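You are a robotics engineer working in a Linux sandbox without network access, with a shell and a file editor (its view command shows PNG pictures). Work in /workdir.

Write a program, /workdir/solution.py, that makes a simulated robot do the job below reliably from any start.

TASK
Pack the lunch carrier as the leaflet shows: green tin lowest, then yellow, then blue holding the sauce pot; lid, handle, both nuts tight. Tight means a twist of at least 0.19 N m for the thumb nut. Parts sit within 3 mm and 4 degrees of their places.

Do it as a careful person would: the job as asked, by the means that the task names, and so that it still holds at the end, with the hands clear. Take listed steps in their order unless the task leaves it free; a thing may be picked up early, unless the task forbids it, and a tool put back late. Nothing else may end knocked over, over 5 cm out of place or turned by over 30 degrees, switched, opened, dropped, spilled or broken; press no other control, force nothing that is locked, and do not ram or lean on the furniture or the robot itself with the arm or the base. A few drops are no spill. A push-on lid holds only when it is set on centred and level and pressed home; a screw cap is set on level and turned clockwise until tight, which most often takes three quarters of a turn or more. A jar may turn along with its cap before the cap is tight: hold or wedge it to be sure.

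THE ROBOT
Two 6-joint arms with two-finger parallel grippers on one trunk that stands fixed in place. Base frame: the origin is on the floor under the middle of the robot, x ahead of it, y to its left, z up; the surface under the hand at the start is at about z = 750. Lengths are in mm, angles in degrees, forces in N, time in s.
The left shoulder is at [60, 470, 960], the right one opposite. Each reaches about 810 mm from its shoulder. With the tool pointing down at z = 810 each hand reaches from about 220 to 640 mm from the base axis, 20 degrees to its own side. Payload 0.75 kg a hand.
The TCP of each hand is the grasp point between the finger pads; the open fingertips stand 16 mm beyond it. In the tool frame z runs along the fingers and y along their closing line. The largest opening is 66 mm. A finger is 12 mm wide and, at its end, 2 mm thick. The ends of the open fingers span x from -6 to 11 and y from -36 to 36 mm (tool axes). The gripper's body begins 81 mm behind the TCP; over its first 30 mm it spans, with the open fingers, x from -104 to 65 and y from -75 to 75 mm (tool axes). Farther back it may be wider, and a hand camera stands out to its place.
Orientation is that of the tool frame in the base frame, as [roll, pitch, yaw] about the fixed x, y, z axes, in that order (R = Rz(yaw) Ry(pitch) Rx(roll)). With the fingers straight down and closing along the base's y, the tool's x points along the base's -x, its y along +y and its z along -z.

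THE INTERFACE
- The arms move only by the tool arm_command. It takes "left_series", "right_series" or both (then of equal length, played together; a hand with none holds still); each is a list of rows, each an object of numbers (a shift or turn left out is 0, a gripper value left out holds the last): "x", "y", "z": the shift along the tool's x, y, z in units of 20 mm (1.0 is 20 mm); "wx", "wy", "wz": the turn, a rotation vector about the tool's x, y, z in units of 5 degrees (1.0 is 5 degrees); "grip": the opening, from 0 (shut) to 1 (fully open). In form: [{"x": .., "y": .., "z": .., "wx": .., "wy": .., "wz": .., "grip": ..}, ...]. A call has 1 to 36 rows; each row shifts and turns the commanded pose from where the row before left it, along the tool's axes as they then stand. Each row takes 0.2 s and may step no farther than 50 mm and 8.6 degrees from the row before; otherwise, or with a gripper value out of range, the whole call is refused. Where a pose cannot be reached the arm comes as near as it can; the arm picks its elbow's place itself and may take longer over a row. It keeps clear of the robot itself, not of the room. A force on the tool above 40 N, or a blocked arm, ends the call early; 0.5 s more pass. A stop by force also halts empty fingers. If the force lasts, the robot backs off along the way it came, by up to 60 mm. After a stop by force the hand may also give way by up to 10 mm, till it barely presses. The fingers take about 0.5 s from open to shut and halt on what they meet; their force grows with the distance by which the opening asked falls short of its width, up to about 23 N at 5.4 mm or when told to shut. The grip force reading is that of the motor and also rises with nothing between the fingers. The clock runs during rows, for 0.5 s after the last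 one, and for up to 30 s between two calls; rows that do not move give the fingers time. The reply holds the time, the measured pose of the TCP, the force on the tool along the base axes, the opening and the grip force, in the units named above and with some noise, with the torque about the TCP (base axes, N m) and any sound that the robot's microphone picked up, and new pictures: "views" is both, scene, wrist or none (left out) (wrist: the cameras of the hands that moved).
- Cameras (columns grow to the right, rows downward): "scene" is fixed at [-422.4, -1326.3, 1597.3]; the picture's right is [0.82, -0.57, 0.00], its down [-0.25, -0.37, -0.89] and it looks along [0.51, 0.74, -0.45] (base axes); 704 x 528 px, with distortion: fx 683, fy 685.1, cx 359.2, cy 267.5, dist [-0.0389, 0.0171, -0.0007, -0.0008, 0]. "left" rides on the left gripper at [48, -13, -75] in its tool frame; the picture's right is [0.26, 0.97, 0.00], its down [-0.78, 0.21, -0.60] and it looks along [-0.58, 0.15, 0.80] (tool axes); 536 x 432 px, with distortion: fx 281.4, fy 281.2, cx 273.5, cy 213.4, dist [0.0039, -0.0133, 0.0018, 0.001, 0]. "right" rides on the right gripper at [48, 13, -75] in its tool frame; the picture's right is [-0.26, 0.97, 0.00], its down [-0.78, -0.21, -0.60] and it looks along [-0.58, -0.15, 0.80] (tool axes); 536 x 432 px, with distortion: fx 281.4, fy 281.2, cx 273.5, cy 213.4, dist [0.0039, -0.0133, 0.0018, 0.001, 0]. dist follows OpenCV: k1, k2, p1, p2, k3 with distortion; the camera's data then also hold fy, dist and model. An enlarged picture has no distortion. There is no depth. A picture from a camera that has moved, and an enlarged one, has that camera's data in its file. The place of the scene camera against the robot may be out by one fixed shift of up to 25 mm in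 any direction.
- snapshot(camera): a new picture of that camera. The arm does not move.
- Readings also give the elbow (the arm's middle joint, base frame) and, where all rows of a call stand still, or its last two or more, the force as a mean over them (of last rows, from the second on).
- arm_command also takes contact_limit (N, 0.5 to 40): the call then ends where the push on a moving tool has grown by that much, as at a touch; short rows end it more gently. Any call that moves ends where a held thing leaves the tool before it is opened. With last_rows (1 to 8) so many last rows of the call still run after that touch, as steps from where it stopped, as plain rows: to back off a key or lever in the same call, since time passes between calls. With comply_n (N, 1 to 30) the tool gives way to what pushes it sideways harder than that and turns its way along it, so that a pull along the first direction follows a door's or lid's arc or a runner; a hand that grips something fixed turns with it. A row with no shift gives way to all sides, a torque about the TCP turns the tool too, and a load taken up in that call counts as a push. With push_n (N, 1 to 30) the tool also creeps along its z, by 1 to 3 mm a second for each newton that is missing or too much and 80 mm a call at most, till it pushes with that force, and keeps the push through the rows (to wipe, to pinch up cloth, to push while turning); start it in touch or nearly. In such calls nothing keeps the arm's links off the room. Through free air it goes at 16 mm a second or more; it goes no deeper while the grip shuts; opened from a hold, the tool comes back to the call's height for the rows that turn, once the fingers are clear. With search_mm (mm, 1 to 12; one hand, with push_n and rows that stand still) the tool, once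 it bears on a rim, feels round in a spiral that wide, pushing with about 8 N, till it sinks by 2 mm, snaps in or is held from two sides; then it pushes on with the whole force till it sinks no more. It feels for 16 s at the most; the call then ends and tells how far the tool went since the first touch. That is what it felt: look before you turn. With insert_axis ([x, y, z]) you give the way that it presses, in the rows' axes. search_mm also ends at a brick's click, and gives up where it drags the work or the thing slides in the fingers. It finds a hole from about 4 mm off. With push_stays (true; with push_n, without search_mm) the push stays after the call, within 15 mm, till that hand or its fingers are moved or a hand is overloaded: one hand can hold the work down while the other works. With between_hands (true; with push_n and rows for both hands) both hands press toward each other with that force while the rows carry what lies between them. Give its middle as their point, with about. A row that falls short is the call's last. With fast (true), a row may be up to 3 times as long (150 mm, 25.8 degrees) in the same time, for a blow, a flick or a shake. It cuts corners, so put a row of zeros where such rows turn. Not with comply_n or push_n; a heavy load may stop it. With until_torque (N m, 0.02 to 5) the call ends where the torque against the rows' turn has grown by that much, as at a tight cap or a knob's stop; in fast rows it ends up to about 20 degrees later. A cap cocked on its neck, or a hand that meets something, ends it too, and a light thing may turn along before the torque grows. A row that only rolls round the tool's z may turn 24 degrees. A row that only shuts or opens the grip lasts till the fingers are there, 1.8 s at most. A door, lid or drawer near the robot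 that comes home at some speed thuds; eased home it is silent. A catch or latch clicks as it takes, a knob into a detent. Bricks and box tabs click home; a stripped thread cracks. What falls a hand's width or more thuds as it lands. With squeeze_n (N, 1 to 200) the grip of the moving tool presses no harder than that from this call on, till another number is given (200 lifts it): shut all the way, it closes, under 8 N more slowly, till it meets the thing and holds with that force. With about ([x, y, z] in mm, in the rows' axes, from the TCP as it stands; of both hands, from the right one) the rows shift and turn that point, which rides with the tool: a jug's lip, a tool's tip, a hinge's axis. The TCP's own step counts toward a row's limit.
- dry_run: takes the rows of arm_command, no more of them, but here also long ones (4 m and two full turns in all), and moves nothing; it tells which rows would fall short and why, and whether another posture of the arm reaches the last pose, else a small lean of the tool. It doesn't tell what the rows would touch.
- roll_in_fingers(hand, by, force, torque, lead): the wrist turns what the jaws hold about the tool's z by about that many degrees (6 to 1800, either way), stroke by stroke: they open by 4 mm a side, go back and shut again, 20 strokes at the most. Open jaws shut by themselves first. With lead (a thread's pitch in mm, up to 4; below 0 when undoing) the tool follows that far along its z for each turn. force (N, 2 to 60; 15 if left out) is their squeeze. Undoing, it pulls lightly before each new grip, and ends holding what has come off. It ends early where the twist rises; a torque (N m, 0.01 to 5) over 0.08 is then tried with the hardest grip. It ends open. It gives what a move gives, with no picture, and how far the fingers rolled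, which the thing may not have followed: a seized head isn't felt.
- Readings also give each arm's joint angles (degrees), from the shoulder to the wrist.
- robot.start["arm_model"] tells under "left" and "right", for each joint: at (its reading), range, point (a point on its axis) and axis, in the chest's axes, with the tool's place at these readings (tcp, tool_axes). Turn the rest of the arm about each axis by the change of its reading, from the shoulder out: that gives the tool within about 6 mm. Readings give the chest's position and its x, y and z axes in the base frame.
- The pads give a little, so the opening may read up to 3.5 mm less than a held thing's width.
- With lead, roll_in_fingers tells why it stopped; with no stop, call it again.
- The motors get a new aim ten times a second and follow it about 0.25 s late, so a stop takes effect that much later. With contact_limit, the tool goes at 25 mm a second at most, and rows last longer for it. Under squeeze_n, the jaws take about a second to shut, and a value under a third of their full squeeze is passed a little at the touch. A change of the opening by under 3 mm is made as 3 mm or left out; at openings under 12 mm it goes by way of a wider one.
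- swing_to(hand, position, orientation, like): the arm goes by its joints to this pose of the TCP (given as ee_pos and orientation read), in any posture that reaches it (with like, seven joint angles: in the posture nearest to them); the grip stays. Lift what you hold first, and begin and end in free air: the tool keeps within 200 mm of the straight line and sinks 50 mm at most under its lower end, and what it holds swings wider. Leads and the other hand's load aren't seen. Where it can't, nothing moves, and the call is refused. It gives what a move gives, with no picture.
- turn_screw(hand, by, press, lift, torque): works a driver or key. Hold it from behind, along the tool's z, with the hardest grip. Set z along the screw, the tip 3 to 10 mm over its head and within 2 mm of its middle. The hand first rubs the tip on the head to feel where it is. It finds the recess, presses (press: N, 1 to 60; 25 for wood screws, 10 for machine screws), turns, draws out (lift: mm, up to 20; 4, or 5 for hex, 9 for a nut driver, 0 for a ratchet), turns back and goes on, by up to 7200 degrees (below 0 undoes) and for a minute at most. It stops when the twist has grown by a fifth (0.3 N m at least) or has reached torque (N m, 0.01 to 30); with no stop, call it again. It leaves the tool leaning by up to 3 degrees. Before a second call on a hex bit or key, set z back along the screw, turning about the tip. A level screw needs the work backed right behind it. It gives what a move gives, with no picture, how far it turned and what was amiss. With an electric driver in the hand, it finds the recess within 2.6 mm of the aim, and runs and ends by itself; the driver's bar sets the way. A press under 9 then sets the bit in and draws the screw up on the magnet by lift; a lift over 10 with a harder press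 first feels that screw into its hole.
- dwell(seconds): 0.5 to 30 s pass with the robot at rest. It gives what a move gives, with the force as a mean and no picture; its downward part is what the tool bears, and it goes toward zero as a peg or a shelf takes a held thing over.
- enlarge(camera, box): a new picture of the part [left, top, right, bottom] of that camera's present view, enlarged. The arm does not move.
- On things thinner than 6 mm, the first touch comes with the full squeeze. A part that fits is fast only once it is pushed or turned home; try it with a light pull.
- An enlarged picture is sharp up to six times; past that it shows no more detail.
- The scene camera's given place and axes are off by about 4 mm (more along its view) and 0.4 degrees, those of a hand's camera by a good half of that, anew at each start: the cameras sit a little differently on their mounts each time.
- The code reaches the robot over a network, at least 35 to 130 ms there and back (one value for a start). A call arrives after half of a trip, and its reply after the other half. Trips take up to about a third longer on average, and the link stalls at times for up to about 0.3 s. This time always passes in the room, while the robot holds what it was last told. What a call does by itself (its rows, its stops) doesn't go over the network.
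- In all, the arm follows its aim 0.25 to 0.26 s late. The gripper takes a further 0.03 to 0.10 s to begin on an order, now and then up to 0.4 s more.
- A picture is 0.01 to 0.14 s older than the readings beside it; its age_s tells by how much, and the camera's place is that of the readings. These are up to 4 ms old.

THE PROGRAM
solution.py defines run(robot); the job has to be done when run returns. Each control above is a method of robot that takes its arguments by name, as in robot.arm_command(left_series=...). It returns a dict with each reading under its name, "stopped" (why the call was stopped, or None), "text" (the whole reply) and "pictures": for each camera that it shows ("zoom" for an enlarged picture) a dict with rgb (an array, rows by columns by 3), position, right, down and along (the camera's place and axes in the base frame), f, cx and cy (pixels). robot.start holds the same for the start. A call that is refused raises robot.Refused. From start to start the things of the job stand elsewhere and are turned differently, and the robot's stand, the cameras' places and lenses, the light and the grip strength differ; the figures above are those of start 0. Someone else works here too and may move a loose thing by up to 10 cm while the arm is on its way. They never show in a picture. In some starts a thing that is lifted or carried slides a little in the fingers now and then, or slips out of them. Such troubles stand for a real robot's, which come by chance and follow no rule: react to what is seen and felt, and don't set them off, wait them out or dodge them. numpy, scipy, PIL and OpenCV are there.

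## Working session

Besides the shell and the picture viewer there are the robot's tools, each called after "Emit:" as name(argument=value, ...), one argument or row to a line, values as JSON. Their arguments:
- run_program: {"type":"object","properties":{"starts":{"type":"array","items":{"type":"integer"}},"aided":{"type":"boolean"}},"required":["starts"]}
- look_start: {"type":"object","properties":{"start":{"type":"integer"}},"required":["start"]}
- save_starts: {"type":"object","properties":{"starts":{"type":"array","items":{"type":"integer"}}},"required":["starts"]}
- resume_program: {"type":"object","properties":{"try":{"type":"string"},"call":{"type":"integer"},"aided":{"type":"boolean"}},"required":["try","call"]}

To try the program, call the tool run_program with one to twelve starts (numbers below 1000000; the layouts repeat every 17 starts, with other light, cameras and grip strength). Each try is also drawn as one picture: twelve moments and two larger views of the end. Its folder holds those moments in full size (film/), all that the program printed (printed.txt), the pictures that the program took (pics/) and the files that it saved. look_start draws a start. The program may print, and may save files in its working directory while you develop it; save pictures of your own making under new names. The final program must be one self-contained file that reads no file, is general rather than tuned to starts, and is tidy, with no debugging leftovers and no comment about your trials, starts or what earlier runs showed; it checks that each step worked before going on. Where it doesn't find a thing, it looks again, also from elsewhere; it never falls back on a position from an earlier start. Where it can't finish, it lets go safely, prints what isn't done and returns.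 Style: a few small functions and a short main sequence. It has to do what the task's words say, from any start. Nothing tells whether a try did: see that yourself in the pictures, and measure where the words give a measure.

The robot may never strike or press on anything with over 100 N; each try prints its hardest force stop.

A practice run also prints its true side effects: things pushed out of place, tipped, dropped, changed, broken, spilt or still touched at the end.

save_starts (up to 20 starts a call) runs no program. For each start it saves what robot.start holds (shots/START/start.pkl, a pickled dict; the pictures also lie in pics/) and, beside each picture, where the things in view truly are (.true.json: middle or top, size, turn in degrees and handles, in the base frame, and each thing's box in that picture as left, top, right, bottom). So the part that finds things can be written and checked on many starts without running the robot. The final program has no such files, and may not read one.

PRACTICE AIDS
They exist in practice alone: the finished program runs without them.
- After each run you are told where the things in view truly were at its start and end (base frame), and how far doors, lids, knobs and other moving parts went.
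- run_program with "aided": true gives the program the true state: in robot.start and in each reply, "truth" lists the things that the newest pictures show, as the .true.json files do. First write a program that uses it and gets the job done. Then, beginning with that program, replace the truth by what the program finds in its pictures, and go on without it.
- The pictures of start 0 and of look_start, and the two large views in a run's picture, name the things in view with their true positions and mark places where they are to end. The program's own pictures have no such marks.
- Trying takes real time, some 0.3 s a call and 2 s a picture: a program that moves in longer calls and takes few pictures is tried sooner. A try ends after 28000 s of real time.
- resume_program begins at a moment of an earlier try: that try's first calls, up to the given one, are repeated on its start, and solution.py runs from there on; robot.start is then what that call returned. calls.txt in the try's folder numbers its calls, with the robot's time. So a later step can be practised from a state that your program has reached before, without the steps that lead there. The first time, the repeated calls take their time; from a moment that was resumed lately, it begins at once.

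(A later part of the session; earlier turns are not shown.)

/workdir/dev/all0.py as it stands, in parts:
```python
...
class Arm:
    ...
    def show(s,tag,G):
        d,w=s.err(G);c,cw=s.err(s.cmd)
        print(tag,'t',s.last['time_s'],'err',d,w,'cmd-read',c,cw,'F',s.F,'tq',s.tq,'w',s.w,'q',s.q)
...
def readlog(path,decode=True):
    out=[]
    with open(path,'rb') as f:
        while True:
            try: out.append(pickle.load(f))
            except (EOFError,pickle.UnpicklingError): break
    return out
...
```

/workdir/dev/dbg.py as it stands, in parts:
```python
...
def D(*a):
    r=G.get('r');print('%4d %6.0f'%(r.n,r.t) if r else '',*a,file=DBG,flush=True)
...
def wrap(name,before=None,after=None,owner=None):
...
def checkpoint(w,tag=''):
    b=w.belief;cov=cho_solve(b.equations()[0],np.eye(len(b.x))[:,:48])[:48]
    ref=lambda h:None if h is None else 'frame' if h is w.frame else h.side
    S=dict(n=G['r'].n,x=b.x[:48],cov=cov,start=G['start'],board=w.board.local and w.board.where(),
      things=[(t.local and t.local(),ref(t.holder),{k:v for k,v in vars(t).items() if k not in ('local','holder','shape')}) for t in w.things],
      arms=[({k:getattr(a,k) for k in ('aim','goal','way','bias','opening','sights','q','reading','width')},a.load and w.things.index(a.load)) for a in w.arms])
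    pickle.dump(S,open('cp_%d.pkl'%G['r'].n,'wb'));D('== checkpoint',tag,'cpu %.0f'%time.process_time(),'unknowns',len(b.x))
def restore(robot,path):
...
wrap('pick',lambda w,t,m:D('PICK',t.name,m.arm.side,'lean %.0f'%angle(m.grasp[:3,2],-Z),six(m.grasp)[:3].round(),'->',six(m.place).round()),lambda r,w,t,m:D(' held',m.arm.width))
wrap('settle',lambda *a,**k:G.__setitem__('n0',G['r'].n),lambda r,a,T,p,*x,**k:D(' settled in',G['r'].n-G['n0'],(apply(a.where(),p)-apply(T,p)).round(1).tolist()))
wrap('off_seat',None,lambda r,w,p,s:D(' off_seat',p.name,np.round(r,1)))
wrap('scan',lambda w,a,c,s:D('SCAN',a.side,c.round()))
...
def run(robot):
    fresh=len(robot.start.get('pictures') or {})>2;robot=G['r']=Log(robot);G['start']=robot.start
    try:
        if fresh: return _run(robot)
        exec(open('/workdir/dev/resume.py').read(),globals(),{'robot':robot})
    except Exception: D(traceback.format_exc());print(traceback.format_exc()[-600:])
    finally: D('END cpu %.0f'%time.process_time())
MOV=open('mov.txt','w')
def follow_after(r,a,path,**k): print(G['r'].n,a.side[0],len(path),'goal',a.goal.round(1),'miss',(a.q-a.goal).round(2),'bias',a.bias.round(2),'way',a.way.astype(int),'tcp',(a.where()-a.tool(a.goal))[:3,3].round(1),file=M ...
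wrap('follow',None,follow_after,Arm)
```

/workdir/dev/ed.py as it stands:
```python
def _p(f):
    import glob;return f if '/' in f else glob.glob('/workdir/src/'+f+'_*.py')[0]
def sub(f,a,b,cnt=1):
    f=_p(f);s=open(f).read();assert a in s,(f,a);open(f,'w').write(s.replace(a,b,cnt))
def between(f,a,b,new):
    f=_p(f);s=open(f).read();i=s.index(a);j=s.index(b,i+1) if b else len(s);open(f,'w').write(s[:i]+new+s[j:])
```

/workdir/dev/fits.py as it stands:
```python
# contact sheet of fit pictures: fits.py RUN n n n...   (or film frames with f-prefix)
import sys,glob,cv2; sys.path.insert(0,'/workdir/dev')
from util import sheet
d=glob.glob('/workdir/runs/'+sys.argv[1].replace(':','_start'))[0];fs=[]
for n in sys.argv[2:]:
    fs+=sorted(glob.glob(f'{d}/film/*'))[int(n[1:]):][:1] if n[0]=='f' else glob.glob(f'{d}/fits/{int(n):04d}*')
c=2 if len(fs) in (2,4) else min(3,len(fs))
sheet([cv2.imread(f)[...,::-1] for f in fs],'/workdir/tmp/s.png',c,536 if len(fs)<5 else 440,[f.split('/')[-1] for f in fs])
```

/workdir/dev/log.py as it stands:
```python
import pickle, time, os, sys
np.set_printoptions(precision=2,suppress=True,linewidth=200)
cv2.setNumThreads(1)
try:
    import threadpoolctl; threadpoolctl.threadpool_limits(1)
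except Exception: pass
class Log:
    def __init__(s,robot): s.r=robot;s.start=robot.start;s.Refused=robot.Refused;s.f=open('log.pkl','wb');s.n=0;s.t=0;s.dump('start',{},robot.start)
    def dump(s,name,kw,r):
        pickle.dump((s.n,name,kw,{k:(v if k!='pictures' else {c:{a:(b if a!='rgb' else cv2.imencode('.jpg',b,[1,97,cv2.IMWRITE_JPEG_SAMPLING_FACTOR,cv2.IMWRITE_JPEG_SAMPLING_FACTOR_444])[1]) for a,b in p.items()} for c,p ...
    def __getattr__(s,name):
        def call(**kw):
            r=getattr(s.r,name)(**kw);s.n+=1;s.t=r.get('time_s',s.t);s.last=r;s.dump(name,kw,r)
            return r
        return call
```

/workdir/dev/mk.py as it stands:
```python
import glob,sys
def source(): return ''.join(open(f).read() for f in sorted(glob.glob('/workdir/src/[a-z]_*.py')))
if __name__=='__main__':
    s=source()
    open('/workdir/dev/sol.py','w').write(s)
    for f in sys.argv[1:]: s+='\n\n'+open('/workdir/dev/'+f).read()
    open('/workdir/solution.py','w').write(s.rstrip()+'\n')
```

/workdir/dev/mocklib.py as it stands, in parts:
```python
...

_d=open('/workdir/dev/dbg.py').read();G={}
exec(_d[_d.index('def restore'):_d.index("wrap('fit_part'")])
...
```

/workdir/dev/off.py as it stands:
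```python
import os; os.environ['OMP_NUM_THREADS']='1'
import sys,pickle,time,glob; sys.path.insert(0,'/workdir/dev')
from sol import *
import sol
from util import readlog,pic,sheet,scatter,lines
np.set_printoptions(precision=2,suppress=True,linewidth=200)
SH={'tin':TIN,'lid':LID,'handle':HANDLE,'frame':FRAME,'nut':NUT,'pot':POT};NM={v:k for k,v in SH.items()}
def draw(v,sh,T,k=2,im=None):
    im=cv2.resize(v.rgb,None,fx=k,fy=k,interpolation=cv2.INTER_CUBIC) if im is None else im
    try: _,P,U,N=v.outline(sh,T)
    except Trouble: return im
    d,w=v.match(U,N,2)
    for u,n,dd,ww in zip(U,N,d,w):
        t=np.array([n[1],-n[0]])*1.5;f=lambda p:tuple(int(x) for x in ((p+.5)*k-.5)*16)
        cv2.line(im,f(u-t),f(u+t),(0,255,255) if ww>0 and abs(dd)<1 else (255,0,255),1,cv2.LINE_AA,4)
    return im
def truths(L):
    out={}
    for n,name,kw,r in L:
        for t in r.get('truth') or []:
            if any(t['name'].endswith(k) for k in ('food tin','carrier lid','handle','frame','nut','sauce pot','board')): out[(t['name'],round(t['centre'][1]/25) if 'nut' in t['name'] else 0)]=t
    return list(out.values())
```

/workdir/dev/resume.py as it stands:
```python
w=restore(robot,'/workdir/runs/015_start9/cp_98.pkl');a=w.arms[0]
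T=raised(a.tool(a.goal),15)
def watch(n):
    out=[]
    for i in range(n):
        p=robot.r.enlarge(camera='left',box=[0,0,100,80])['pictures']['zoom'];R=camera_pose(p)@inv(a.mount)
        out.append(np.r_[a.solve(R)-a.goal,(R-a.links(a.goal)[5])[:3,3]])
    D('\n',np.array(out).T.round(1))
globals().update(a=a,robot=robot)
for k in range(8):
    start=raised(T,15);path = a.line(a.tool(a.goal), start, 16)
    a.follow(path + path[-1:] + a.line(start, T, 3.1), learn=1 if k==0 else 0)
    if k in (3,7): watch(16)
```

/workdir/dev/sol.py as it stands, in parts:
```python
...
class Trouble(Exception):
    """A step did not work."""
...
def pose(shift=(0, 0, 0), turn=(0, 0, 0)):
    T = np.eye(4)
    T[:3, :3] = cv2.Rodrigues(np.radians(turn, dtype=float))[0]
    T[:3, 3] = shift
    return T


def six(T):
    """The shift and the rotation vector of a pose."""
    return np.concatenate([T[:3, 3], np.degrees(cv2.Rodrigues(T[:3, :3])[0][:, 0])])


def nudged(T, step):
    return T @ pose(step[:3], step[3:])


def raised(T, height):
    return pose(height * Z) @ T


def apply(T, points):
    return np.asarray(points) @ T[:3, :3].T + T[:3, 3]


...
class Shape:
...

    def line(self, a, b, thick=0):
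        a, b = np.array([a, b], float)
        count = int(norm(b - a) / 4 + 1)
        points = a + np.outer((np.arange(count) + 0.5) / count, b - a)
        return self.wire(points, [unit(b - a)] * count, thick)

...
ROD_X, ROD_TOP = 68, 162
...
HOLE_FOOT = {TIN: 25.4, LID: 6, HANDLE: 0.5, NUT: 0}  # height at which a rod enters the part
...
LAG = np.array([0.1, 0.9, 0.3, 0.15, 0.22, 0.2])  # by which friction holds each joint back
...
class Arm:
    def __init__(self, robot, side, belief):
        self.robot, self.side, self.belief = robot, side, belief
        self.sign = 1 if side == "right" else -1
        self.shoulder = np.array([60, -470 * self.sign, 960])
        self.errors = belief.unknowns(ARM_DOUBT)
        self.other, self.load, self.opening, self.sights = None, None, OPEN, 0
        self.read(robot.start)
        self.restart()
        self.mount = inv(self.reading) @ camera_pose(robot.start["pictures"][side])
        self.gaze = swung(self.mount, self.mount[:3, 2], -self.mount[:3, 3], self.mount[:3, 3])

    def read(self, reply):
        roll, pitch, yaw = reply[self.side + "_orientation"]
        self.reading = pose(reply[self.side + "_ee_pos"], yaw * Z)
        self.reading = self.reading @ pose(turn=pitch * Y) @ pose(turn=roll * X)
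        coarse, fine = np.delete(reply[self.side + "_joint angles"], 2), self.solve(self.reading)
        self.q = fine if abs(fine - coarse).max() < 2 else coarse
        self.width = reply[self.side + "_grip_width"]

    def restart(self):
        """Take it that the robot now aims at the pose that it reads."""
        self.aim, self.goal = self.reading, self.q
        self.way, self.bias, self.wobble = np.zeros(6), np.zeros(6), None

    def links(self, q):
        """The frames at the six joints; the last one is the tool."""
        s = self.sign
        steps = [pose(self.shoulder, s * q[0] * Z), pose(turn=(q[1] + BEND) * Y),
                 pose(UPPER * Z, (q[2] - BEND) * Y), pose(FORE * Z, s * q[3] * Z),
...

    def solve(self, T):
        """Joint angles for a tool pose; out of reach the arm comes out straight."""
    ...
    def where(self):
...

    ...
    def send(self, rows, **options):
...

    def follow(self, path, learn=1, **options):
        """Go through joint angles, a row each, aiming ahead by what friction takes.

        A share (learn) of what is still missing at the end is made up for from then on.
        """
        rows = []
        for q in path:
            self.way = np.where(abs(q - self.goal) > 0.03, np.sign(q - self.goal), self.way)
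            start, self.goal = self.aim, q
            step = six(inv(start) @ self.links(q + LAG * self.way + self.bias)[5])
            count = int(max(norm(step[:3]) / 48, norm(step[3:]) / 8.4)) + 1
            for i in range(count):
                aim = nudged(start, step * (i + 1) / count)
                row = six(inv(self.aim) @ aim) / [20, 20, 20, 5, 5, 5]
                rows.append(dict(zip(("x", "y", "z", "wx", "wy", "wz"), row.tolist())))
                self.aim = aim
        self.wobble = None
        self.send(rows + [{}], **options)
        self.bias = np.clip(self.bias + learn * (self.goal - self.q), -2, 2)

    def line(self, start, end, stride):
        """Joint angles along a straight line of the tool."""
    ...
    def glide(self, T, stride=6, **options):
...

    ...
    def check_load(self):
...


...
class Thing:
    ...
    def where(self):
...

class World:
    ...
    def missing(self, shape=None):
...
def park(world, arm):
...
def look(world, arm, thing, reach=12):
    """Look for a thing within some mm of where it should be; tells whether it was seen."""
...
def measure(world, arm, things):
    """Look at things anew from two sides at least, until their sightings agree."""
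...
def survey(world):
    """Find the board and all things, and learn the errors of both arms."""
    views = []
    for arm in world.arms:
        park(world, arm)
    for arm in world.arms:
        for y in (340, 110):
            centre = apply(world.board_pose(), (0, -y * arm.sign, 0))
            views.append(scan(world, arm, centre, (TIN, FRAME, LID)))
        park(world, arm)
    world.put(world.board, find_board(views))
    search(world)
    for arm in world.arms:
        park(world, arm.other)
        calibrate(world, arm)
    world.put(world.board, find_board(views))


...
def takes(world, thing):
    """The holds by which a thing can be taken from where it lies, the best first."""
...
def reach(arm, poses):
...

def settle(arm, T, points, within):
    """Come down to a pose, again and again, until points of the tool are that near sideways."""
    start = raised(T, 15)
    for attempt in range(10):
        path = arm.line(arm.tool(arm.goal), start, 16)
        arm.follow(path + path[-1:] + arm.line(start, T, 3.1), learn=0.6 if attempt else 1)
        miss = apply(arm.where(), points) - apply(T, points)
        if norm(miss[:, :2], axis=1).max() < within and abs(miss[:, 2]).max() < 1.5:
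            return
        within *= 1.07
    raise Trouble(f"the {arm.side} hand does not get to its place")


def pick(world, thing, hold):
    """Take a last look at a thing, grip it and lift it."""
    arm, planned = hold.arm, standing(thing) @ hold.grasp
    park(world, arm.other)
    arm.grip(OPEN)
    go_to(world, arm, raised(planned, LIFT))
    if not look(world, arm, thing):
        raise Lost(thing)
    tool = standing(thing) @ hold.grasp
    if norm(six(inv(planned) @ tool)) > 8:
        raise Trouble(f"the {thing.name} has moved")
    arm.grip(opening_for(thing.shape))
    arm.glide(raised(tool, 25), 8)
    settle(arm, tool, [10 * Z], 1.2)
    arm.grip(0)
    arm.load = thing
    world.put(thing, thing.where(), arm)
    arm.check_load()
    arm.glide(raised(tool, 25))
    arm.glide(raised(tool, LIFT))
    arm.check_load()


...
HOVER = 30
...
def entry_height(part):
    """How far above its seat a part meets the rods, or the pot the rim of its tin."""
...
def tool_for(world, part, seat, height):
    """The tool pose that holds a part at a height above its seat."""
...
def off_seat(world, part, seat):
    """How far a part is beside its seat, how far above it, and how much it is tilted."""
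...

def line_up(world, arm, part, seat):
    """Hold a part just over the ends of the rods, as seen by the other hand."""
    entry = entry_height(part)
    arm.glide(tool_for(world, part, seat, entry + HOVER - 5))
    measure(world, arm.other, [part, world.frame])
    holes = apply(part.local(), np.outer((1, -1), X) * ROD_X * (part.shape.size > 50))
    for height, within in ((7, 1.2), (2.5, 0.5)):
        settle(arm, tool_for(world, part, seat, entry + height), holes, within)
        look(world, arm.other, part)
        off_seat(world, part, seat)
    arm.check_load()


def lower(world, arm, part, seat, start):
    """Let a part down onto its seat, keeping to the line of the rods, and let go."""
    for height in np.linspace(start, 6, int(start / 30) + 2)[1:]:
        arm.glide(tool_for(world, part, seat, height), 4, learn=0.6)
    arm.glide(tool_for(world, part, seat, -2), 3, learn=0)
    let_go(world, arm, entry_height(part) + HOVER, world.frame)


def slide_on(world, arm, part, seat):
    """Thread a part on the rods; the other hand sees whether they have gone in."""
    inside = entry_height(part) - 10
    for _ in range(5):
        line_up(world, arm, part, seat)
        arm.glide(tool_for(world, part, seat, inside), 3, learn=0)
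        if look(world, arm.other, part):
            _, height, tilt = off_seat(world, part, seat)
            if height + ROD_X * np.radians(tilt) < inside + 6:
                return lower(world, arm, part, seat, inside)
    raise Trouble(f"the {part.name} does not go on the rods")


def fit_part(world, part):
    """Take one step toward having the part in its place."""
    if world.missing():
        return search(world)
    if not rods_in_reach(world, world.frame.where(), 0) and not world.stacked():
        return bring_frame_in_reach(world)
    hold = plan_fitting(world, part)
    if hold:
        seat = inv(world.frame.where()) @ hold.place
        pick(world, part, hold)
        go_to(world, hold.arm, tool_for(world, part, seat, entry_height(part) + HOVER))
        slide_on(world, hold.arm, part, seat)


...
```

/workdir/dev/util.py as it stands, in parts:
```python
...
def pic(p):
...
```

```bash
cd /workdir && cat > tmp/t5.py <<'EOF'
import sys; sys.path.insert(0,'/workdir/dev')
from off import *
for run in ('013_start5','014_start9','012_start20','012_start21','012_start27'):
  L=readlog(f'runs/{run}/log.pkl')[:72];st=L[0][3];st['pictures']={k:pic(v) for k,v in st['pictures'].items()}
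  for k in (0,1):
   for snap_ in (0,1):
    w=World(type('R',(),{'start':st}));a=w.arms[k];aim=a.reading.copy();E=[]
    if snap_: aim[:3,:3]=np.diag([-1,1,-1])
    for n,name,kw,r in L:
      if a.side+'_series' in kw:
        for row in kw[a.side+'_series']: aim=nudged(aim,np.array([row.get(k,0) for k in ("x", "y", "z", "wx", "wy", "wz")])*[20,20,20,5,5,5])
        a.read(r);E.append(a.q-a.solve(aim))
    print(run,a.side,st[a.side+'_orientation'],snap_,np.mean(E,0),np.std(E,0))
EOF
python tmp/t5.py
```

```text
013_start5 left [179.4, -0.4, 179.8] 0 [-0.15  0.13  0.05  0.69  0.19 -0.36] [0.28 0.82 0.32 0.47 0.32 0.47]
013_start5 left [179.4, -0.4, 179.8] 1 [ 0.07  0.23 -0.71 -0.05  0.76  0.24] [0.24 1.01 0.51 0.96 0.45 1.18]
013_start5 right [-179.3, -0.5, -179.9] 0 [-0.12 -0.21  0.32  0.45  0.17 -0.17] [0.34 0.7  0.41 0.59 0.31 0.68]
013_start5 right [-179.3, -0.5, -179.9] 1 [ 0.   -0.17 -0.31  0.07  0.68  0.08] [0.2  0.82 0.65 1.21 0.83 1.37]
014_start9 left [179.3, -0.2, -180.0] 0 [-0.48  0.14  0.19  0.65  0.13 -0.42] [0.55 0.81 0.46 0.83 0.49 0.93]
014_start9 left [179.3, -0.2, -180.0] 1 [-0.38 -0.13 -0.23  0.18  0.35 -0.2 ] [0.31 1.   0.56 0.72 0.89 0.76]
014_start9 right [-179.9, -0.5, 180.0] 0 [-0.04  0.36 -0.36 -0.09  0.46 -0.01] [0.15 1.1  0.49 0.32 0.27 0.37]
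014_start9 right [-179.9, -0.5, 180.0] 1 [-0.05  0.47 -0.59 -0.05  0.72 -0.04] [0.17 1.27 0.52 0.43 0.32 0.59]
012_start20 left [179.5, -0.3, 179.9] 0 [-0.43  0.42  0.11  0.81  0.42 -0.47] [0.27 0.87 0.42 0.34 0.31 0.24]
012_start20 left [179.5, -0.3, 179.9] 1 [-0.25  0.61 -0.54  0.31  1.04 -0.03] [0.27 0.85 0.42 0.29 0.37 0.43]
012_start20 right [-179.3, -0.4, 180.0] 0 [-0.57  0.33  0.18  0.84 -0.   -0.46] [0.35 1.02 0.56 0.48 0.39 0.45]
012_start20 right [-179.3, -0.4, 180.0] 1 [-0.18  0.98 -1.14  0.28  1.26 -0.23] [0.17 0.86 0.44 0.16 0.34 0.2 ]
012_start21 left [179.4, -0.5, 179.9] 0 [-0.68  0.3   0.37  1.25  0.02 -0.87] [0.34 0.65 0.29 0.66 0.48 0.64]
012_start21 left [179.4, -0.5, 179.9] 1 [-0.34  0.75 -0.78  0.32  1.    0.06] [0.23 0.7  0.39 0.43 0.37 0.37]
012_start21 right [-179.5, -0.5, -179.9] 0 [-0.26  0.57 -0.01  0.43  0.28 -0.19] [0.1  0.73 0.56 0.17 0.38 0.34]
012_start21 right [-179.5, -0.5, -179.9] 1 [-0.06  1.01 -0.78  0.06  1.08 -0.07] [0.1  0.75 0.52 0.08 0.42 0.16]
012_start27 left [179.6, -0.6, 179.9] 0 [-0.35  0.09  0.39  0.76  0.05 -0.42] [0.13 0.77 0.63 0.34 0.4  0.44]
012_start27 left [179.6, -0.6, 179.9] 1 [-0.17  0.37 -0.28 -0.01  0.7   0.28] [0.13 0.75 0.59 0.44 0.28 0.36]
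012_start27 right [-179.3, -0.4, -179.9] 0 [-0.69  0.19  0.2   0.92 -0.03 -0.42] [0.25 0.83 0.23 0.39 0.26 0.54]
012_start27 right [-179.3, -0.4, -179.9] 1 [-0.26  0.89 -1.32  0.38  1.37 -0.32] [0.11 0.73 0.3  0.11 0.19 0.17]
```

```bash
cd /workdir && cat > tmp/e.py <<'EOF'
import sys; sys.path.insert(0,'/workdir/dev')
from ed import *
between('d','    def follow(','    def line(','''    def follow(self, path, learn=1, extra=np.zeros(6), **options):
        """Go through joint angles, a row each, aiming ahead by what friction takes.

        The aim gains an extra on the way, and afterwards a share (learn) of what is still missing.
        """
        rows = []
        for q in path:
            self.way = np.where(abs(q - self.goal) > 0.03, np.sign(q - self.goal), self.way)
            start, self.goal, self.bias = self.aim, q, self.bias + extra / len(path)
            step = six(inv(start) @ self.links(q + LAG * self.way + self.bias)[5])
            count = int(max(norm(step[:3]) / 48, norm(step[3:]) / 8.4)) + 1
            for i in range(count):
                aim = nudged(start, step * (i + 1) / count)
                row = six(inv(self.aim) @ aim) / [20, 20, 20, 5, 5, 5]
                rows.append(dict(zip(("x", "y", "z", "wx", "wy", "wz"), row.tolist())))
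                self.aim = aim
        self.wobble = None
        self.send(rows + [{}], **options)
        self.bias = np.clip(self.bias + learn * (self.goal - self.q), -3, 3)

    def ease(self, step):
        """Turn some joints on a little, while friction holds the others where they are."""
        self.follow([self.goal] * int(abs(step).max() / 0.3 + 1), 0, step)

    def realign(self):
        """In free air: have the robot aim at a pose given outright, not summed up from rows."""
        (a, _, _), (b, _, _), (c, d, e) = self.aim[:3, :3]
        angles = np.degrees(np.arctan2([d, -c, b], [e, np.hypot(a, b), a])).tolist()
        self.call("swing_to", hand=self.side, position=self.aim[:3, 3].tolist(), orientation=angles)

''')
between('j','def settle(','def pick(','''def trim(arm, miss, within):
    """Ease the shoulder and the wrist on until the tool's miss, a vector in mm, is that small."""
    joints = np.eye(6)[[1, 3, 4, 5]]
    for attempt in range(20):
        error = miss(arm.q)
        if np.all(abs(error) < np.multiply(within, 1.05 ** attempt)):
            return
        J = np.transpose([(miss(arm.q + joint / 10) - error) * 10 for joint in joints])
        step = np.linalg.solve(J.T @ J + 0.1 * np.eye(4), -J.T @ error)
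        arm.ease(np.clip(step, -2, 2) @ joints)
        arm.check_load()
    raise Trouble(f"the {arm.side} hand does not get to its place")


def come_down(arm, T):
    """Bring the empty fingers down to a pose."""
    arm.glide(raised(T, 20), 6)
    arm.glide(raised(T, 1), 4, learn=0)
    trim(arm, lambda q: apply(arm.tool(q) - T, 10 * Z), (1, 1, 1.3))


''')
sub('j','''    arm.glide(raised(tool, 25), 8)
    settle(arm, tool, [10 * Z], 1.2)
''','''    come_down(arm, tool)
''')
between('k','def line_up(','def lower(','''def line_up(world, arm, part, seat):
    """Hold a part so that a dip of the shoulder alone will take its holes onto the rods."""
    entry = entry_height(part)
    arm.glide(tool_for(world, part, seat, entry + HOVER - 5))
    measure(world, arm.other, [part, world.frame])
    holes = np.outer((1, -1), X) * ROD_X * (part.shape.size > 50) + HOLE_FOOT[part.shape] * Z
    dip = np.eye(6)[1] * np.degrees(1 / reach(arm, part.where()))

    def miss(q):
        ends = apply(world.frame.where() @ raised(seat, entry), holes)
        now, then = (apply(arm.tool(p) @ part.local(), holes) - ends for p in (q, q + dip))
        landing = now + (then - now) * now[:, 2:] / (now - then)[:, 2:]
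        return np.r_[landing[:, :2].flat, now[:, 2].min() - 6]

    tool = tool_for(world, part, seat, entry)
    arm.glide(arm.tool(arm.line(tool, tool, 1)[0] - 18 * dip), learn=0)
    for within in (1, 0.3):
        trim(arm, miss, [within] * 4 + [2.5])
        look(world, arm.other, part)
        off_seat(world, part, seat)
    return dip


''')
between('k','def slide_on(','def fit_part(','''def slide_on(world, arm, part, seat):
    """Thread a part on the rods; the other hand sees whether they have gone in."""
    entry = entry_height(part)
    for _ in range(5):
        dip = line_up(world, arm, part, seat)
        for _ in range(2):
            arm.ease(dip * max(0, off_seat(world, part, seat)[1] - entry + 10))
        if look(world, arm.other, part):
            _, height, tilt = off_seat(world, part, seat)
            if height + ROD_X * np.radians(tilt) < entry - 4:
                return lower(world, arm, part, seat, height)
    raise Trouble(f"the {part.name} does not go on the rods")


''')
sub('h','''    for arm in world.arms:
        park(world, arm)
    for arm''','''    for arm in world.arms:
        park(world, arm)
        arm.realign()
    for arm''')
between('/workdir/dev/dbg.py',"wrap('settle'","wrap('off_seat'","wrap('trim',lambda *a,**k:G.__setitem__('n0',G['r'].n),lambda r,a,m,*x,**k:D(' trimmed in',G['r'].n-G['n0'],m(a.q).round(1),'w',a.width))\n")
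EOF
python tmp/e.py && python dev/mk.py log.py dbg.py && cat > dev/show.sh <<'EOF'
# show.sh RUNGLOB [from-call]
awk -v f=${2:-0} '$1+0>=f' /workdir/runs/$1*/dbg.txt | grep -v '^ *File\|\^\^\|try: r=' | cut -c1-140 | sed 's/  */ /g' | head -${3:-90}
EOF
```

```text
(no output)
```

Emit:
run_program(
  starts=[9],
  aided=true,
)

```text
start 9: the program ran to its end; ended at 246 s after 107 calls; force stops 0; side effects: lc tin green is still touched; picture: runs/017_start9/film.png
truly, at the start (base frame, mm): carrier frame middle [430.0, -64.0, 839.0], turned -90.0 degrees; green food tin middle [435.0, 121.0, 779.0], turned -90.0 degrees; yellow food tin middle [351.0, -249.0, 779.0], turned -90.0 degrees; blue food tin middle [413.0, 310.0, 779.0], turned 33.0 degrees; red sauce pot middle [296.0, 61.0, 769.0], turned 35.0 degrees; carrier lid middle [460.0, -433.0, 768.0], turned 12.0 degrees; carrier handle middle [320.0, -59.0, 781.0], turned -90.0 degrees; thumb nut middle [436.0, -176.0, 765.0], turned -13.0 degrees; thumb nut middle [497.0, -248.0, 765.0], turned -66.0 degrees; long bamboo board middle [395.0, -64.0, 754.0], turned -90.0 degrees; rice crumb middle [562.0, -226.0, 753.0], turned -90.0 degrees; rice crumb middle [590.0, -202.0, 753.0], turned -20.0 degrees; lunch leaflet middle [613.0, -35.0, 874.0], turned -90.0 degrees; rice crumb middle [622.0, -214.0, 753.0], turned -170.0 degrees; dirty spoon middle [730.0, -311.0, 766.0], turned 1.0 degrees; swirl plate middle [710.0, -342.0, 761.0], turned -90.0 degrees
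truly, at the end (base frame, mm): carrier frame middle [402.0, -34.0, 839.0], turned -68.0 degrees; green food tin middle [402.0, -35.0, 926.0], turned -68.0 degrees; yellow food tin middle [351.0, -249.0, 779.0], turned -90.0 degrees; blue food tin middle [391.0, 256.0, 779.0], turned 33.0 degrees; red sauce pot middle [296.0, 61.0, 769.0], turned 35.0 degrees; carrier lid middle [460.0, -433.0, 768.0], turned 12.0 degrees; carrier handle middle [320.0, -59.0, 781.0], turned -90.0 degrees; thumb nut middle [436.0, -176.0, 765.0], turned -13.0 degrees; thumb nut middle [497.0, -248.0, 765.0], turned -66.0 degrees; long bamboo board middle [395.0, -64.0, 754.0], turned -90.0 degrees; lunch leaflet middle [613.0, -35.0, 874.0], turned -90.0 degrees; rice crumb middle [557.0, -182.0, 753.0], turned 120.0 degrees; rice crumb middle [562.0, -226.0, 753.0], turned -90.0 degrees; rice crumb middle [590.0, -202.0, 753.0], turned -20.0 degrees; rice crumb middle [622.0, -214.0, 753.0], turned -170.0 degrees; dirty teaspoon middle [763.0, -196.0, 790.0], turned -104.0 degrees
 ~~~~^^^^^^^^^^^^^^^^^^^^^^^^^^^^^^^^^
  File "solution.py", line 1478, in g
    try: r=f(*a,**k)
           ~^^^^^^^^
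  File "solution.py", line 1220, in trim
    arm.ease(np.clip(step, -2, 2) @ joints)
    ~~~~~~~~^^^^^^^^^^^^^^^^^^^^^^^^^^^^^^^
  File "solution.py", line 449, in ease
    self.follow([self.goal] * int(abs(step).max() / 0.3 + 1), 0, step)
    ~~~~~~~~~~~^^^^^^^^^^^^^^^^^^^^^^^^^^^^^^^^^^^^^^^^^^^^^^^^^^^^^^^
  File "solution.py", line 1482, in g
    if after: after(r,*a,**k)
              ~~~~~^^^^^^^^^^
TypeError: follow_after() takes 3 positional arguments but 5 were given
```

```bash
cd /workdir && sh dev/show.sh 017 72; head -14 runs/017*/mov.txt | sed 's/  */ /g'
```

```text
 72 179 saw frame r 0.76/258 n 7 flat [427.4 -61.9 757.9] err [-2.5 2.1 -0.1] yaw 0.3 tilt 0.0/0 z [758.0, 920.0]
 75 184 trimmed in 0 [ 0.1 -0.6 0.3] w 26.0
 78 188 held 5.5
 81 195 let go 5.8
 85 199 saw frame r 0.73/256 n 1 flat [400.1 -32.7 758. ] err [-1.9 1.3 0. ] yaw 0.5 tilt 0.0/0 z [758.0, 920.0]
 85 199 == checkpoint fit_part green tin cpu 19 unknowns 234
 85 199 PICK green tin left lean 15 [-0. 51. 43.] -> [400. -33. 764. 0. 0. 112.]
 88 208 saw green tin l 0.78/166 n 7 flat [431.5 124.1 758.1] err [-3.5 3.1 0.4] yaw 0.5 tilt 0.0/0 z [758.0, 801.0]
 91 213 trimmed in 0 [ 0.7 -0.7 0.8] w 23.0
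 94 217 held 3.5
 95 222 == checkpoint slide_on green tin cpu 20 unknowns 246
 98 229 saw green tin r 0.57/234 n 1 [399.5 -34.5 914. ] err [-1.4 2.6 0.3] yaw 0.5 tilt 0.5/1 z [912.0, 957.0]
 99 229 saw frame r 0.69/313 n 1 flat [400.9 -32. 758. ] err [-1.1 2. -0. ] yaw 0.4 tilt 0.0/0 z [758.0, 920.0]
 101 237 no fit TIN [399. -35. 915.] 0.52/238
 102 237 saw frame r 0.76/299 n 2 flat [400.3 -32.4 758. ] err [-1.8 1.6 0. ] yaw 0.1 tilt 0.0/0 z [758.0, 920.0]
 104 243 saw green tin r 0.60/265 n 2 [398.3 -34.9 916.2] err [-1.5 2.4 0.5] yaw 0.2 tilt 0.9/1 z [914.0, 960.0]
 105 243 saw frame r 0.72/181 n 3 flat [400.3 -32.5 758. ] err [-1.7 1.5 -0. ] yaw 0.1 tilt 0.0/0 z [758.0, 920.0]
 107 246 Traceback (most recent call last):
 107 246 END cpu 23
1 l 21 goal [ 5 -12 100 0 75 0] miss [-1.55 0.01 0.11 1.66 0.2 -1.43] bias [ 1.55 -0.01 -0.11 -1.66 -0.2 1.43] way [-1 -1 1 0 -1 -1] tcp [-0.6 4.1 -0.9]
3 r 7 goal [ 5 -12 100 0 75 0] miss [-0.11 0.27 -0.36 0.27 0.49 -0.27] bias [ 0.11 -0.27 0.36 -0.27 -0.49 0.27] way [-1 -1 1 0 -1 -1] tcp [0.1 0.2 0.1]
5 l 13 goal [-24.1 -23. 138.6 65.4 61. 65.3] miss [ 1.74 0.35 0.25 -1.82 -0.47 1.29] bias [-0.19 -0.37 -0.36 0.16 0.27 0.15] way [-1 -1 1 1 -1 1] tcp [-3.8 -7. -7.8]
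9 l 25 goal [ 44.1 15.8 67.1 15.8 72.8 112.9] miss [-0.44 0.53 0.49 0.13 0.17 -0.05] bias [ 0.25 -0.89 -0.85 0.04 0.1 0.19] way [ 1 1 -1 -1 1 1] tcp [ 2.3 2.7 -8. ]
15 l 20 goal [ 5 -12 100 0 75 0] miss [ 0.31 -0.14 -0.75 0.01 0.29 0.3 ] bias [-0.06 -0.75 -0.1 0.03 -0.19 -0.1 ] way [-1 -1 1 -1 1 -1] tcp [ 0.9 -2. 5.3]
16 r 18 goal [-23.9 -10.2 115.1 53.8 69.1 94.6] miss [ 0.21 0.61 0.73 -0.3 -0.55 0.27] bias [-0.1 -0.87 -0.38 0.03 0.06 -0. ] way [-1 1 1 1 -1 1] tcp [-0.4 0.3 -8.6]
21 r 18 goal [ 18.4 32.1 51.6 45.5 112.6 41.3] miss [-0.04 0.24 0.42 -0.25 -0.18 0.33] bias [-0.05 -1.12 -0.8 0.29 0.24 -0.33] way [ 1 1 -1 -1 1 -1] tcp [ 0.6 -0.6 -4.3]
25 r 16 goal [ 5 -12 100 0 75 0] miss [ 0.24 -0.07 -1.03 0.19 0.5 -0.01] bias [-0.29 -1.04 0.23 0.09 -0.26 -0.32] way [-1 -1 1 -1 -1 -1] tcp [1.1 2.2 6.3]
26 r 23 goal [ 65.5 14. 77.1 -24. 98.8 -45.2] miss [-0.68 0.09 0.7 0.23 -0.14 -0.38] bias [ 0.39 -1.13 -0.47 -0.14 -0.12 0.06] way [ 1 1 -1 -1 1 -1] tcp [ 2.6 -4. -4.3]
34 r 22 goal [ 5 -12 100 0 75 0] miss [ 0.36 -0.31 -0.39 -0.1 0. -0.3 ] bias [ 0.03 -0.83 -0.08 -0.04 -0.12 0.36] way [-1 -1 1 1 -1 1] tcp [0.4 2. 4.4]
35 l 29 goal [ 44.8 52.1 56.2 -35.4 101.4 -157.1] miss [-0.16 0.59 0.16 0.24 -0.37 -0.18] bias [ 0.1 -1.34 -0.26 -0.21 0.18 0.08] way [ 1 1 -1 -1 1 -1] tcp [-0.3 1.3 -6.4]
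39 l 45 goal [ 26.5 12.5 142.6 152.4 43.9 42.9] miss [ 0.08 -0.17 0.1 0.15 0.36 -0.18] bias [ 0.02 -1.17 -0.36 -0.36 -0.19 0.26] way [-1 1 1 1 1 -1] tcp [-0.3 -0.6 1.9]
42 l 36 goal [ 76.3 47.4 49.7 -46.9 62. 169.8] miss [-0.09 0.36 -0.57 0.48 0.03 -0.32] bias [ 0.11 -1.53 0.21 -0.84 -0.22 0.58] way [ 1 1 -1 -1 1 1] tcp [ 0.3 -1.2 -1.3]
46 l 42 goal [ 69.7 -7. 140.9 -107.7 41.1 -70.2] miss [ 0.02 -0.93 0.19 -0.58 -0.57 0.21] bias [ 0.09 -0.6 0.02 -0.26 0.35 0.37] way [-1 -1 1 -1 -1 -1] tcp [-1.7 -1. 4.6]
```

```bash
cd /workdir && sed -i 's/def follow_after(r,a,path,\*\*k)/def follow_after(r,a,path,*x,**k)/; s/print(traceback.format_exc()\[-600:\])/print(traceback.format_exc()[-120:])/' dev/dbg.py && python - <<'EOF'
import sys; sys.path.insert(0,'/workdir/dev')
from ed import *
sub('d','''        (a, _, _), (b''','''        self.restart()
        (a, _, _), (b''')
EOF
python dev/mk.py log.py dbg.py && cat > dev/resume.py <<'EOF'
w=restore(robot,'/workdir/runs/017_start9/cp_85.pkl')
for part in w.parts[:2]:
    for _ in range(6):
        if part.holder is not w.frame: fit_part(w,part)
checkpoint(w)
EOF
```

```text
(no output)
```

Emit:
resume_program(
  try="017_start9",
  call=85,
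  aided=true,
)

```text
start 9: the program ran to its end; ended at 380 s after 100 calls; force stops 0; side effects: none; picture: runs/018_start9/film.png
truly, at the start (base frame, mm): carrier frame middle [430.0, -64.0, 839.0], turned -90.0 degrees; green food tin middle [435.0, 121.0, 779.0], turned -90.0 degrees; yellow food tin middle [351.0, -249.0, 779.0], turned -90.0 degrees; blue food tin middle [413.0, 310.0, 779.0], turned 33.0 degrees; red sauce pot middle [296.0, 61.0, 769.0], turned 35.0 degrees; carrier lid middle [460.0, -433.0, 768.0], turned 12.0 degrees; carrier handle middle [320.0, -59.0, 781.0], turned -90.0 degrees; thumb nut middle [436.0, -176.0, 765.0], turned -13.0 degrees; thumb nut middle [497.0, -248.0, 765.0], turned -66.0 degrees; long bamboo board middle [395.0, -64.0, 754.0], turned -90.0 degrees; rice crumb middle [562.0, -226.0, 753.0], turned -90.0 degrees; rice crumb middle [590.0, -202.0, 753.0], turned -20.0 degrees; lunch leaflet middle [613.0, -35.0, 874.0], turned -90.0 degrees; rice crumb middle [622.0, -214.0, 753.0], turned -170.0 degrees; dirty spoon middle [730.0, -311.0, 766.0], turned 1.0 degrees; swirl plate middle [710.0, -342.0, 761.0], turned -90.0 degrees
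truly, at the end (base frame, mm): carrier frame middle [401.0, -34.0, 839.0], turned -68.0 degrees; green food tin middle [403.0, -34.0, 786.0], turned -68.0 degrees; yellow food tin middle [401.0, -35.0, 827.0], turned -68.0 degrees; blue food tin middle [391.0, 256.0, 779.0], turned 33.0 degrees; red sauce pot middle [296.0, 61.0, 769.0], turned 35.0 degrees; carrier lid middle [460.0, -433.0, 768.0], turned 12.0 degrees; carrier handle middle [320.0, -59.0, 781.0], turned -90.0 degrees; thumb nut middle [436.0, -176.0, 765.0], turned -13.0 degrees; thumb nut middle [497.0, -248.0, 765.0], turned -66.0 degrees; long bamboo board middle [395.0, -64.0, 754.0], turned -90.0 degrees; lunch leaflet middle [613.0, -35.0, 874.0], turned -90.0 degrees; rice crumb middle [562.0, -226.0, 753.0], turned -90.0 degrees; rice crumb middle [550.0, -248.0, 753.0], turned 50.0 degrees; rice crumb middle [590.0, -202.0, 753.0], turned -20.0 degrees; rice crumb middle [622.0, -214.0, 753.0], turned -170.0 degrees; dirty teaspoon middle [763.0, -196.0, 790.0], turned -104.0 degrees
```

```bash
cd /workdir && sh dev/show.sh 018 72
```

```text
 85 0 == checkpoint fit_part green tin cpu 0 unknowns 108
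 85 0 PICK green tin left lean 15 [-0. 51. 43.] -> [400. -33. 764. 0. 0. 112.]
 88 208 saw green tin l 0.78/167 n 7 flat [431.5 124.1 758.6] err [-3.5 3.1 0.9] yaw 0.3 tilt 0.1/0 z [758.0, 801.0]
 100 223 trimmed in 9 [ 0. -0.4 -1.4] w 23.0
 103 227 held 3.5
 104 232 == checkpoint slide_on green tin cpu 1 unknowns 120
 108 242 saw green tin r 0.64/253 n 1 [396.6 -34.8 906.4] err [-2. 1.4 -0.3] yaw 0.2 tilt 1.3/2 z [905.0, 951.0]
 109 242 saw frame r 0.65/313 n 1 flat [399.4 -33.2 758. ] err [-2.6 0.8 -0. ] yaw -0.4 tilt 0.0/0 z [758.0, 920.0]
 112 257 no fit TIN [398. -35. 911.] 0.47/242
 113 257 saw frame r 0.74/296 n 2 flat [399.3 -33.5 758. ] err [-2.7 0.5 -0. ] yaw -0.1 tilt 0.0/0 z [758.0, 920.0]
 115 263 saw green tin r 0.67/182 n 2 [397.4 -34.7 912.8] err [-2.5 1.4 1.1] yaw 0.5 tilt 0.4/1 z [910.0, 957.0]
 116 263 saw frame r 0.72/318 n 3 flat [399. -33.3 758. ] err [-3. 0.6 -0. ] yaw -0.1 tilt 0.0/0 z [758.0, 920.0]
 120 268 trimmed in 3 [ 0. 1.1 -0. 1.1 2.4] w 3.5
 121 268 saw green tin r 0.70/183 n 3 [399.5 -33. 904.3] err [-2.6 1.3 0.6] yaw 1.0 tilt 0.9/2 z [901.0, 949.0]
 121 268 off_seat green tin [ 0.7 140.7 0.9]
 131 279 trimmed in 10 [-0.5 -0.1 -0.4 -0. -0.4] w 3.5
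 132 279 saw green tin r 0.62/181 n 4 [398.5 -34.1 901.2] err [-2.4 1.2 0.5] yaw 0.9 tilt 0.9/2 z [897.0, 947.0]
 132 279 off_seat green tin [ 0.9 137.6 0.9]
 132 279 off_seat green tin [ 0.9 137.6 0.9]
 133 281 off_seat green tin [ 2. 120.2 1.1]
 135 282 saw green tin r 0.61/170 n 5 [397.5 -32.4 883.7] err [-3.1 1.6 0. ] yaw 1.1 tilt 1.1/2 z [882.0, 928.0]
 135 282 off_seat green tin [ 1.9 120.1 1.1]
 141 295 let go 3.5
 143 301 == checkpoint fit_part yellow tin cpu 4 unknowns 156
 143 301 PICK yellow tin right lean 0 [-38. 34. 43.] -> [399. -33. 803. -0. -0. 112.]
 146 311 saw yellow tin r 0.76/131 n 5 flat [ 349.3 -247.7 758.2] err [-1.8 1.4 0.5] yaw 0.6 tilt 0.4/0 z [758.0, 801.0]
 150 317 trimmed in 1 [-0.3 -1. -0.7] w 22.5
 153 322 held 2.3
 154 327 == checkpoint slide_on yellow tin cpu 5 unknowns 168
 158 333 no fit TIN [397. -33. 913.] 0.42/270
 159 333 saw frame l 0.71/194 n 1 flat [400.7 -34.5 758. ] err [-1.3 0.4 0. ] yaw 0.5 tilt 0.0/0 z [758.0, 920.0]
 161 339 saw yellow tin l 0.70/270 n 1 [396.9 -34.3 912.2] err [-1.7 3. 1.4] yaw 0.2 tilt 1.5/2 z [909.0, 956.0]
 162 339 saw frame l 0.75/192 n 2 flat [399.6 -33. 758.1] err [-2.4 1.9 0.1] yaw 0.6 tilt 0.0/0 z [758.0, 920.0]
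 165 351 saw yellow tin l 0.54/226 n 2 [396.6 -34.4 910. ] err [-2.2 1.9 0.3] yaw 0.2 tilt 0.9/2 z [907.0, 955.0]
 166 351 saw frame l 0.65/236 n 3 flat [399.3 -32.5 758. ] err [-2.7 2.5 0. ] yaw 0.5 tilt 0.0/0 z [758.0, 920.0]
 172 360 trimmed in 5 [ 0.3 -0.4 0.5 -0.3 -0.3] w 2.3
 173 360 saw yellow tin l 0.61/225 n 3 [400.4 -32.2 900.6] err [-2. 2.6 0.9] yaw 0.5 tilt 1.1/0 z [899.0, 943.0]
 173 360 off_seat yellow tin [ 1.2 98. 1.2]
 175 362 trimmed in 2 [-0.1 -0.2 -0. -0.2 -1.1] w 2.3
 176 362 saw yellow tin l 0.58/225 n 4 [400. -32.1 899.8] err [-2.4 2.7 1.1] yaw 0.4 tilt 1.1/0 z [899.0, 942.0]
 176 362 off_seat yellow tin [ 0.7 97.1 1.1]
 176 362 off_seat yellow tin [ 0.7 97.1 1.1]
 177 364 off_seat yellow tin [ 1.8 83. 0.5]
 179 365 saw yellow tin l 0.61/212 n 5 [397.9 -33.2 885.4] err [-2. 3. 0.7] yaw 0.3 tilt 0.6/1 z [883.0, 929.0]
 179 365 off_seat yellow tin [ 1.8 82.8 0.6]
 183 375 let go 2.8
 185 380 == checkpoint cpu 8 unknowns 204
 185 380 END cpu 8
```

```bash
cd /workdir && python dev/fits.py 018:9 112 158 165 135; sed -n '/^9[0-9] /p;/^12[0-9] /p' runs/018*/mov.txt | sed 's/  */ /g; s/goal \[[^]]*\]//'
```

```text
90 l 5  miss [-0.2 -0.15 -0.09 -0.1 0.62 0.05] bias [-0.09 -1.34 0.28 0.32 -0.54 -0.55] way [-1 1 1 1 -1 -1] tcp [0.2 1.8 1.3]
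91 l 5  miss [-0.19 -0.02 0.08 0.1 -0.21 -0.17] bias [-0.09 -1.34 0.28 0.32 -0.54 -0.55] way [-1 1 1 1 -1 -1] tcp [ 1.3 0.8 -0.1]
92 l 2  miss [-0.18 0.44 0.04 0.53 -0.24 -0.26] bias [-0.09 -1.2 0.28 0.91 -0.47 -0.55] way [-1 1 1 1 -1 -1] tcp [ 0.1 0.6 -3.4]
93 l 1  miss [-0.2 0.41 0.11 0.68 -0.13 -0.3 ] bias [-0.09 -1.49 0.28 1.06 -0.31 -0.55] way [-1 1 1 1 -1 -1] tcp [-0.6 0.9 -3.5]
94 l 1  miss [-0.23 0.43 0.1 0.89 -0.09 -0.48] bias [-0.09 -1.78 0.28 1.15 -0.35 -0.55] way [-1 1 1 1 -1 -1] tcp [-0.8 0.7 -3.5]
95 l 1  miss [-0.15 0.41 0.16 0.81 -0.24 -0.36] bias [-0.09 -2.08 0.28 1.12 -0.4 -0.55] way [-1 1 1 1 -1 -1] tcp [-1. 0.4 -3.6]
96 l 2  miss [-0.11 0.41 0.28 0.76 -0.45 -0.3 ] bias [-0.09 -2.4 0.28 0.94 -0.44 -0.55] way [-1 1 1 1 -1 -1] tcp [-1.2 0.4 -4.1]
97 l 2  miss [-0.03 0.39 0.32 0.57 -0.3 -0.09] bias [-0.09 -2.79 0.28 0.71 -0.46 -0.55] way [-1 1 1 1 -1 -1] tcp [-2. 0.8 -4.3]
98 l 2  miss [-0.11 0.23 0.34 0.19 -0.37 -0.25] bias [-0.09 -3. 0.28 0.45 -0.73 -0.55] way [-1 1 1 1 -1 -1] tcp [-0.6 1.6 -3.3]
99 l 2  miss [-0.04 0.23 0.31 0.2 -0.71 -0.18] bias [-0.09 -3. 0.28 0.83 -0.93 -0.55] way [-1 1 1 1 -1 -1] tcp [ 0.1 0.4 -3. ]
120 l 2  miss [-0.26 0.3 0.82 0.59 -0.46 -0.32] bias [-0.25 -2.18 1.51 0.68 -1.56 -0.39] way [-1 -1 1 1 -1 -1] tcp [-0.1 1.4 -7.7]
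122 l 1  miss [-0.24 0.29 1.09 0.8 -1.09 -0.45] bias [-0.25 -1.91 1.51 0.84 -1.8 -0.48] way [-1 -1 1 1 -1 -1] tcp [-0.2 -0.1 -8.7]
123 l 1  miss [-0.26 0.29 1.09 0.94 -1.17 -0.51] bias [-0.25 -1.79 1.51 0.74 -1.67 -0.44] way [-1 -1 1 1 -1 -1] tcp [-0.2 -0.4 -8.6]
124 l 1  miss [-0.27 0.31 1.04 0.94 -1.13 -0.52] bias [-0.25 -1.67 1.51 0.59 -1.45 -0.37] way [-1 -1 1 1 -1 -1] tcp [-0.1 -0.4 -8.5]
125 l 1  miss [-0.3 0.29 0.57 0.9 -0.44 -0.53] bias [-0.25 -1.54 1.51 0.46 -1.23 -0.29] way [-1 -1 1 1 -1 -1] tcp [-0.1 0.4 -6. ]
126 l 2  miss [-0.29 0.24 0.67 0.8 -0.52 -0.5 ] bias [-0.25 -1.13 1.51 0.44 -1.25 -0.22] way [-1 -1 1 1 -1 -1] tcp [ 0.1 0.6 -6.1]
127 l 2  miss [-0.3 0.3 0.76 0.79 -0.77 -0.4 ] bias [-0.25 -0.74 1.51 0.51 -1.29 -0.18] way [-1 -1 1 1 -1 -1] tcp [ 0.4 0.2 -7. ]
128 l 1  miss [-0.33 0.34 0.74 0.82 -0.38 -0.46] bias [-0.25 -0.45 1.51 0.59 -1.17 -0.24] way [-1 -1 1 1 -1 -1] tcp [-0.1 1.4 -7.7]
129 l 1  miss [-0.34 0.62 0.63 0.8 -0.45 -0.47] bias [-0.25 -0.2 1.51 0.74 -1.41 -0.27] way [-1 -1 1 1 -1 -1] tcp [ 0.3 1. -9.9]
```

View /workdir/tmp/s.png

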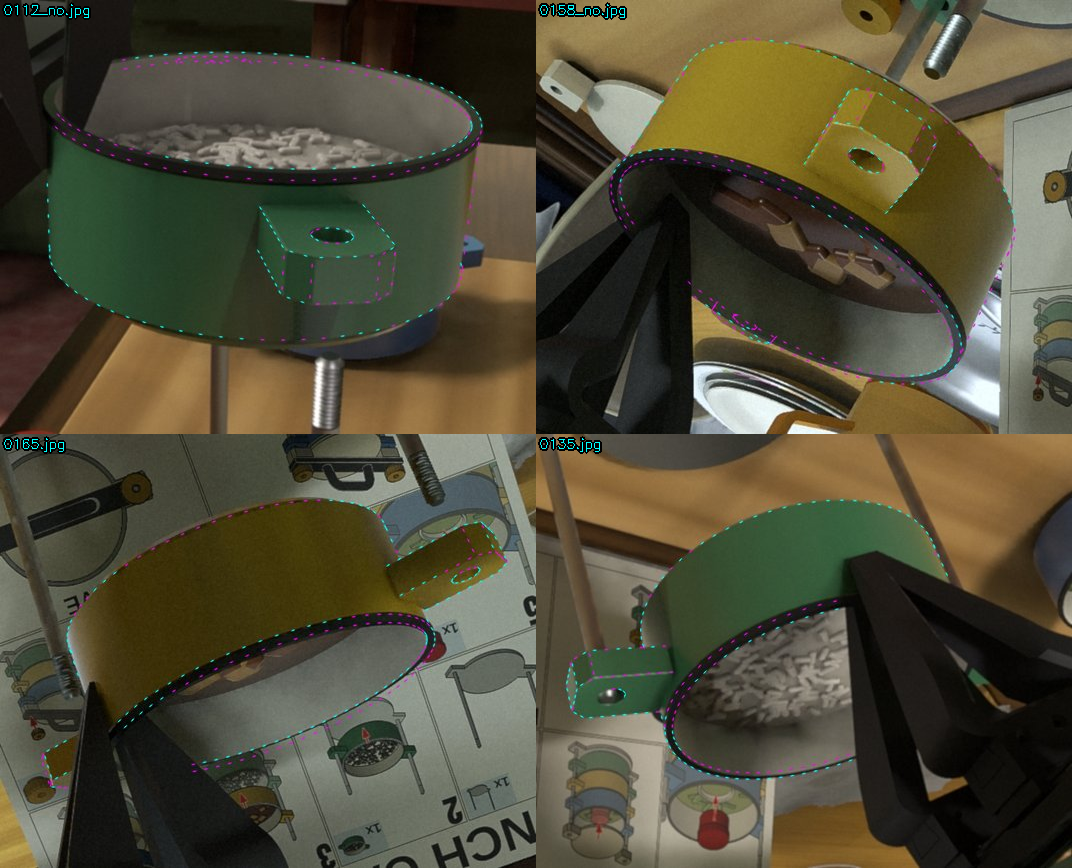

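```bash
cd /workdir && grep "saw blue" runs/013*/dbg.txt runs/017*/dbg.txt | cut -c1-80; python dev/fits.py 013:5 40 51
```

```text
runs/013_start5/dbg.txt:   5     14   saw blue tin l 0.89/236 n 1 flat [364.1 49
runs/013_start5/dbg.txt:  40     74   saw blue tin l 0.84/274 n 2 flat [364.5 49
runs/013_start5/dbg.txt:  51    111   saw blue tin l 0.77/287 n 3 flat [362.9 49
runs/017_start9/dbg.txt:   7     15   saw blue tin l 0.80/251 n 1 flat [403.4 31
```

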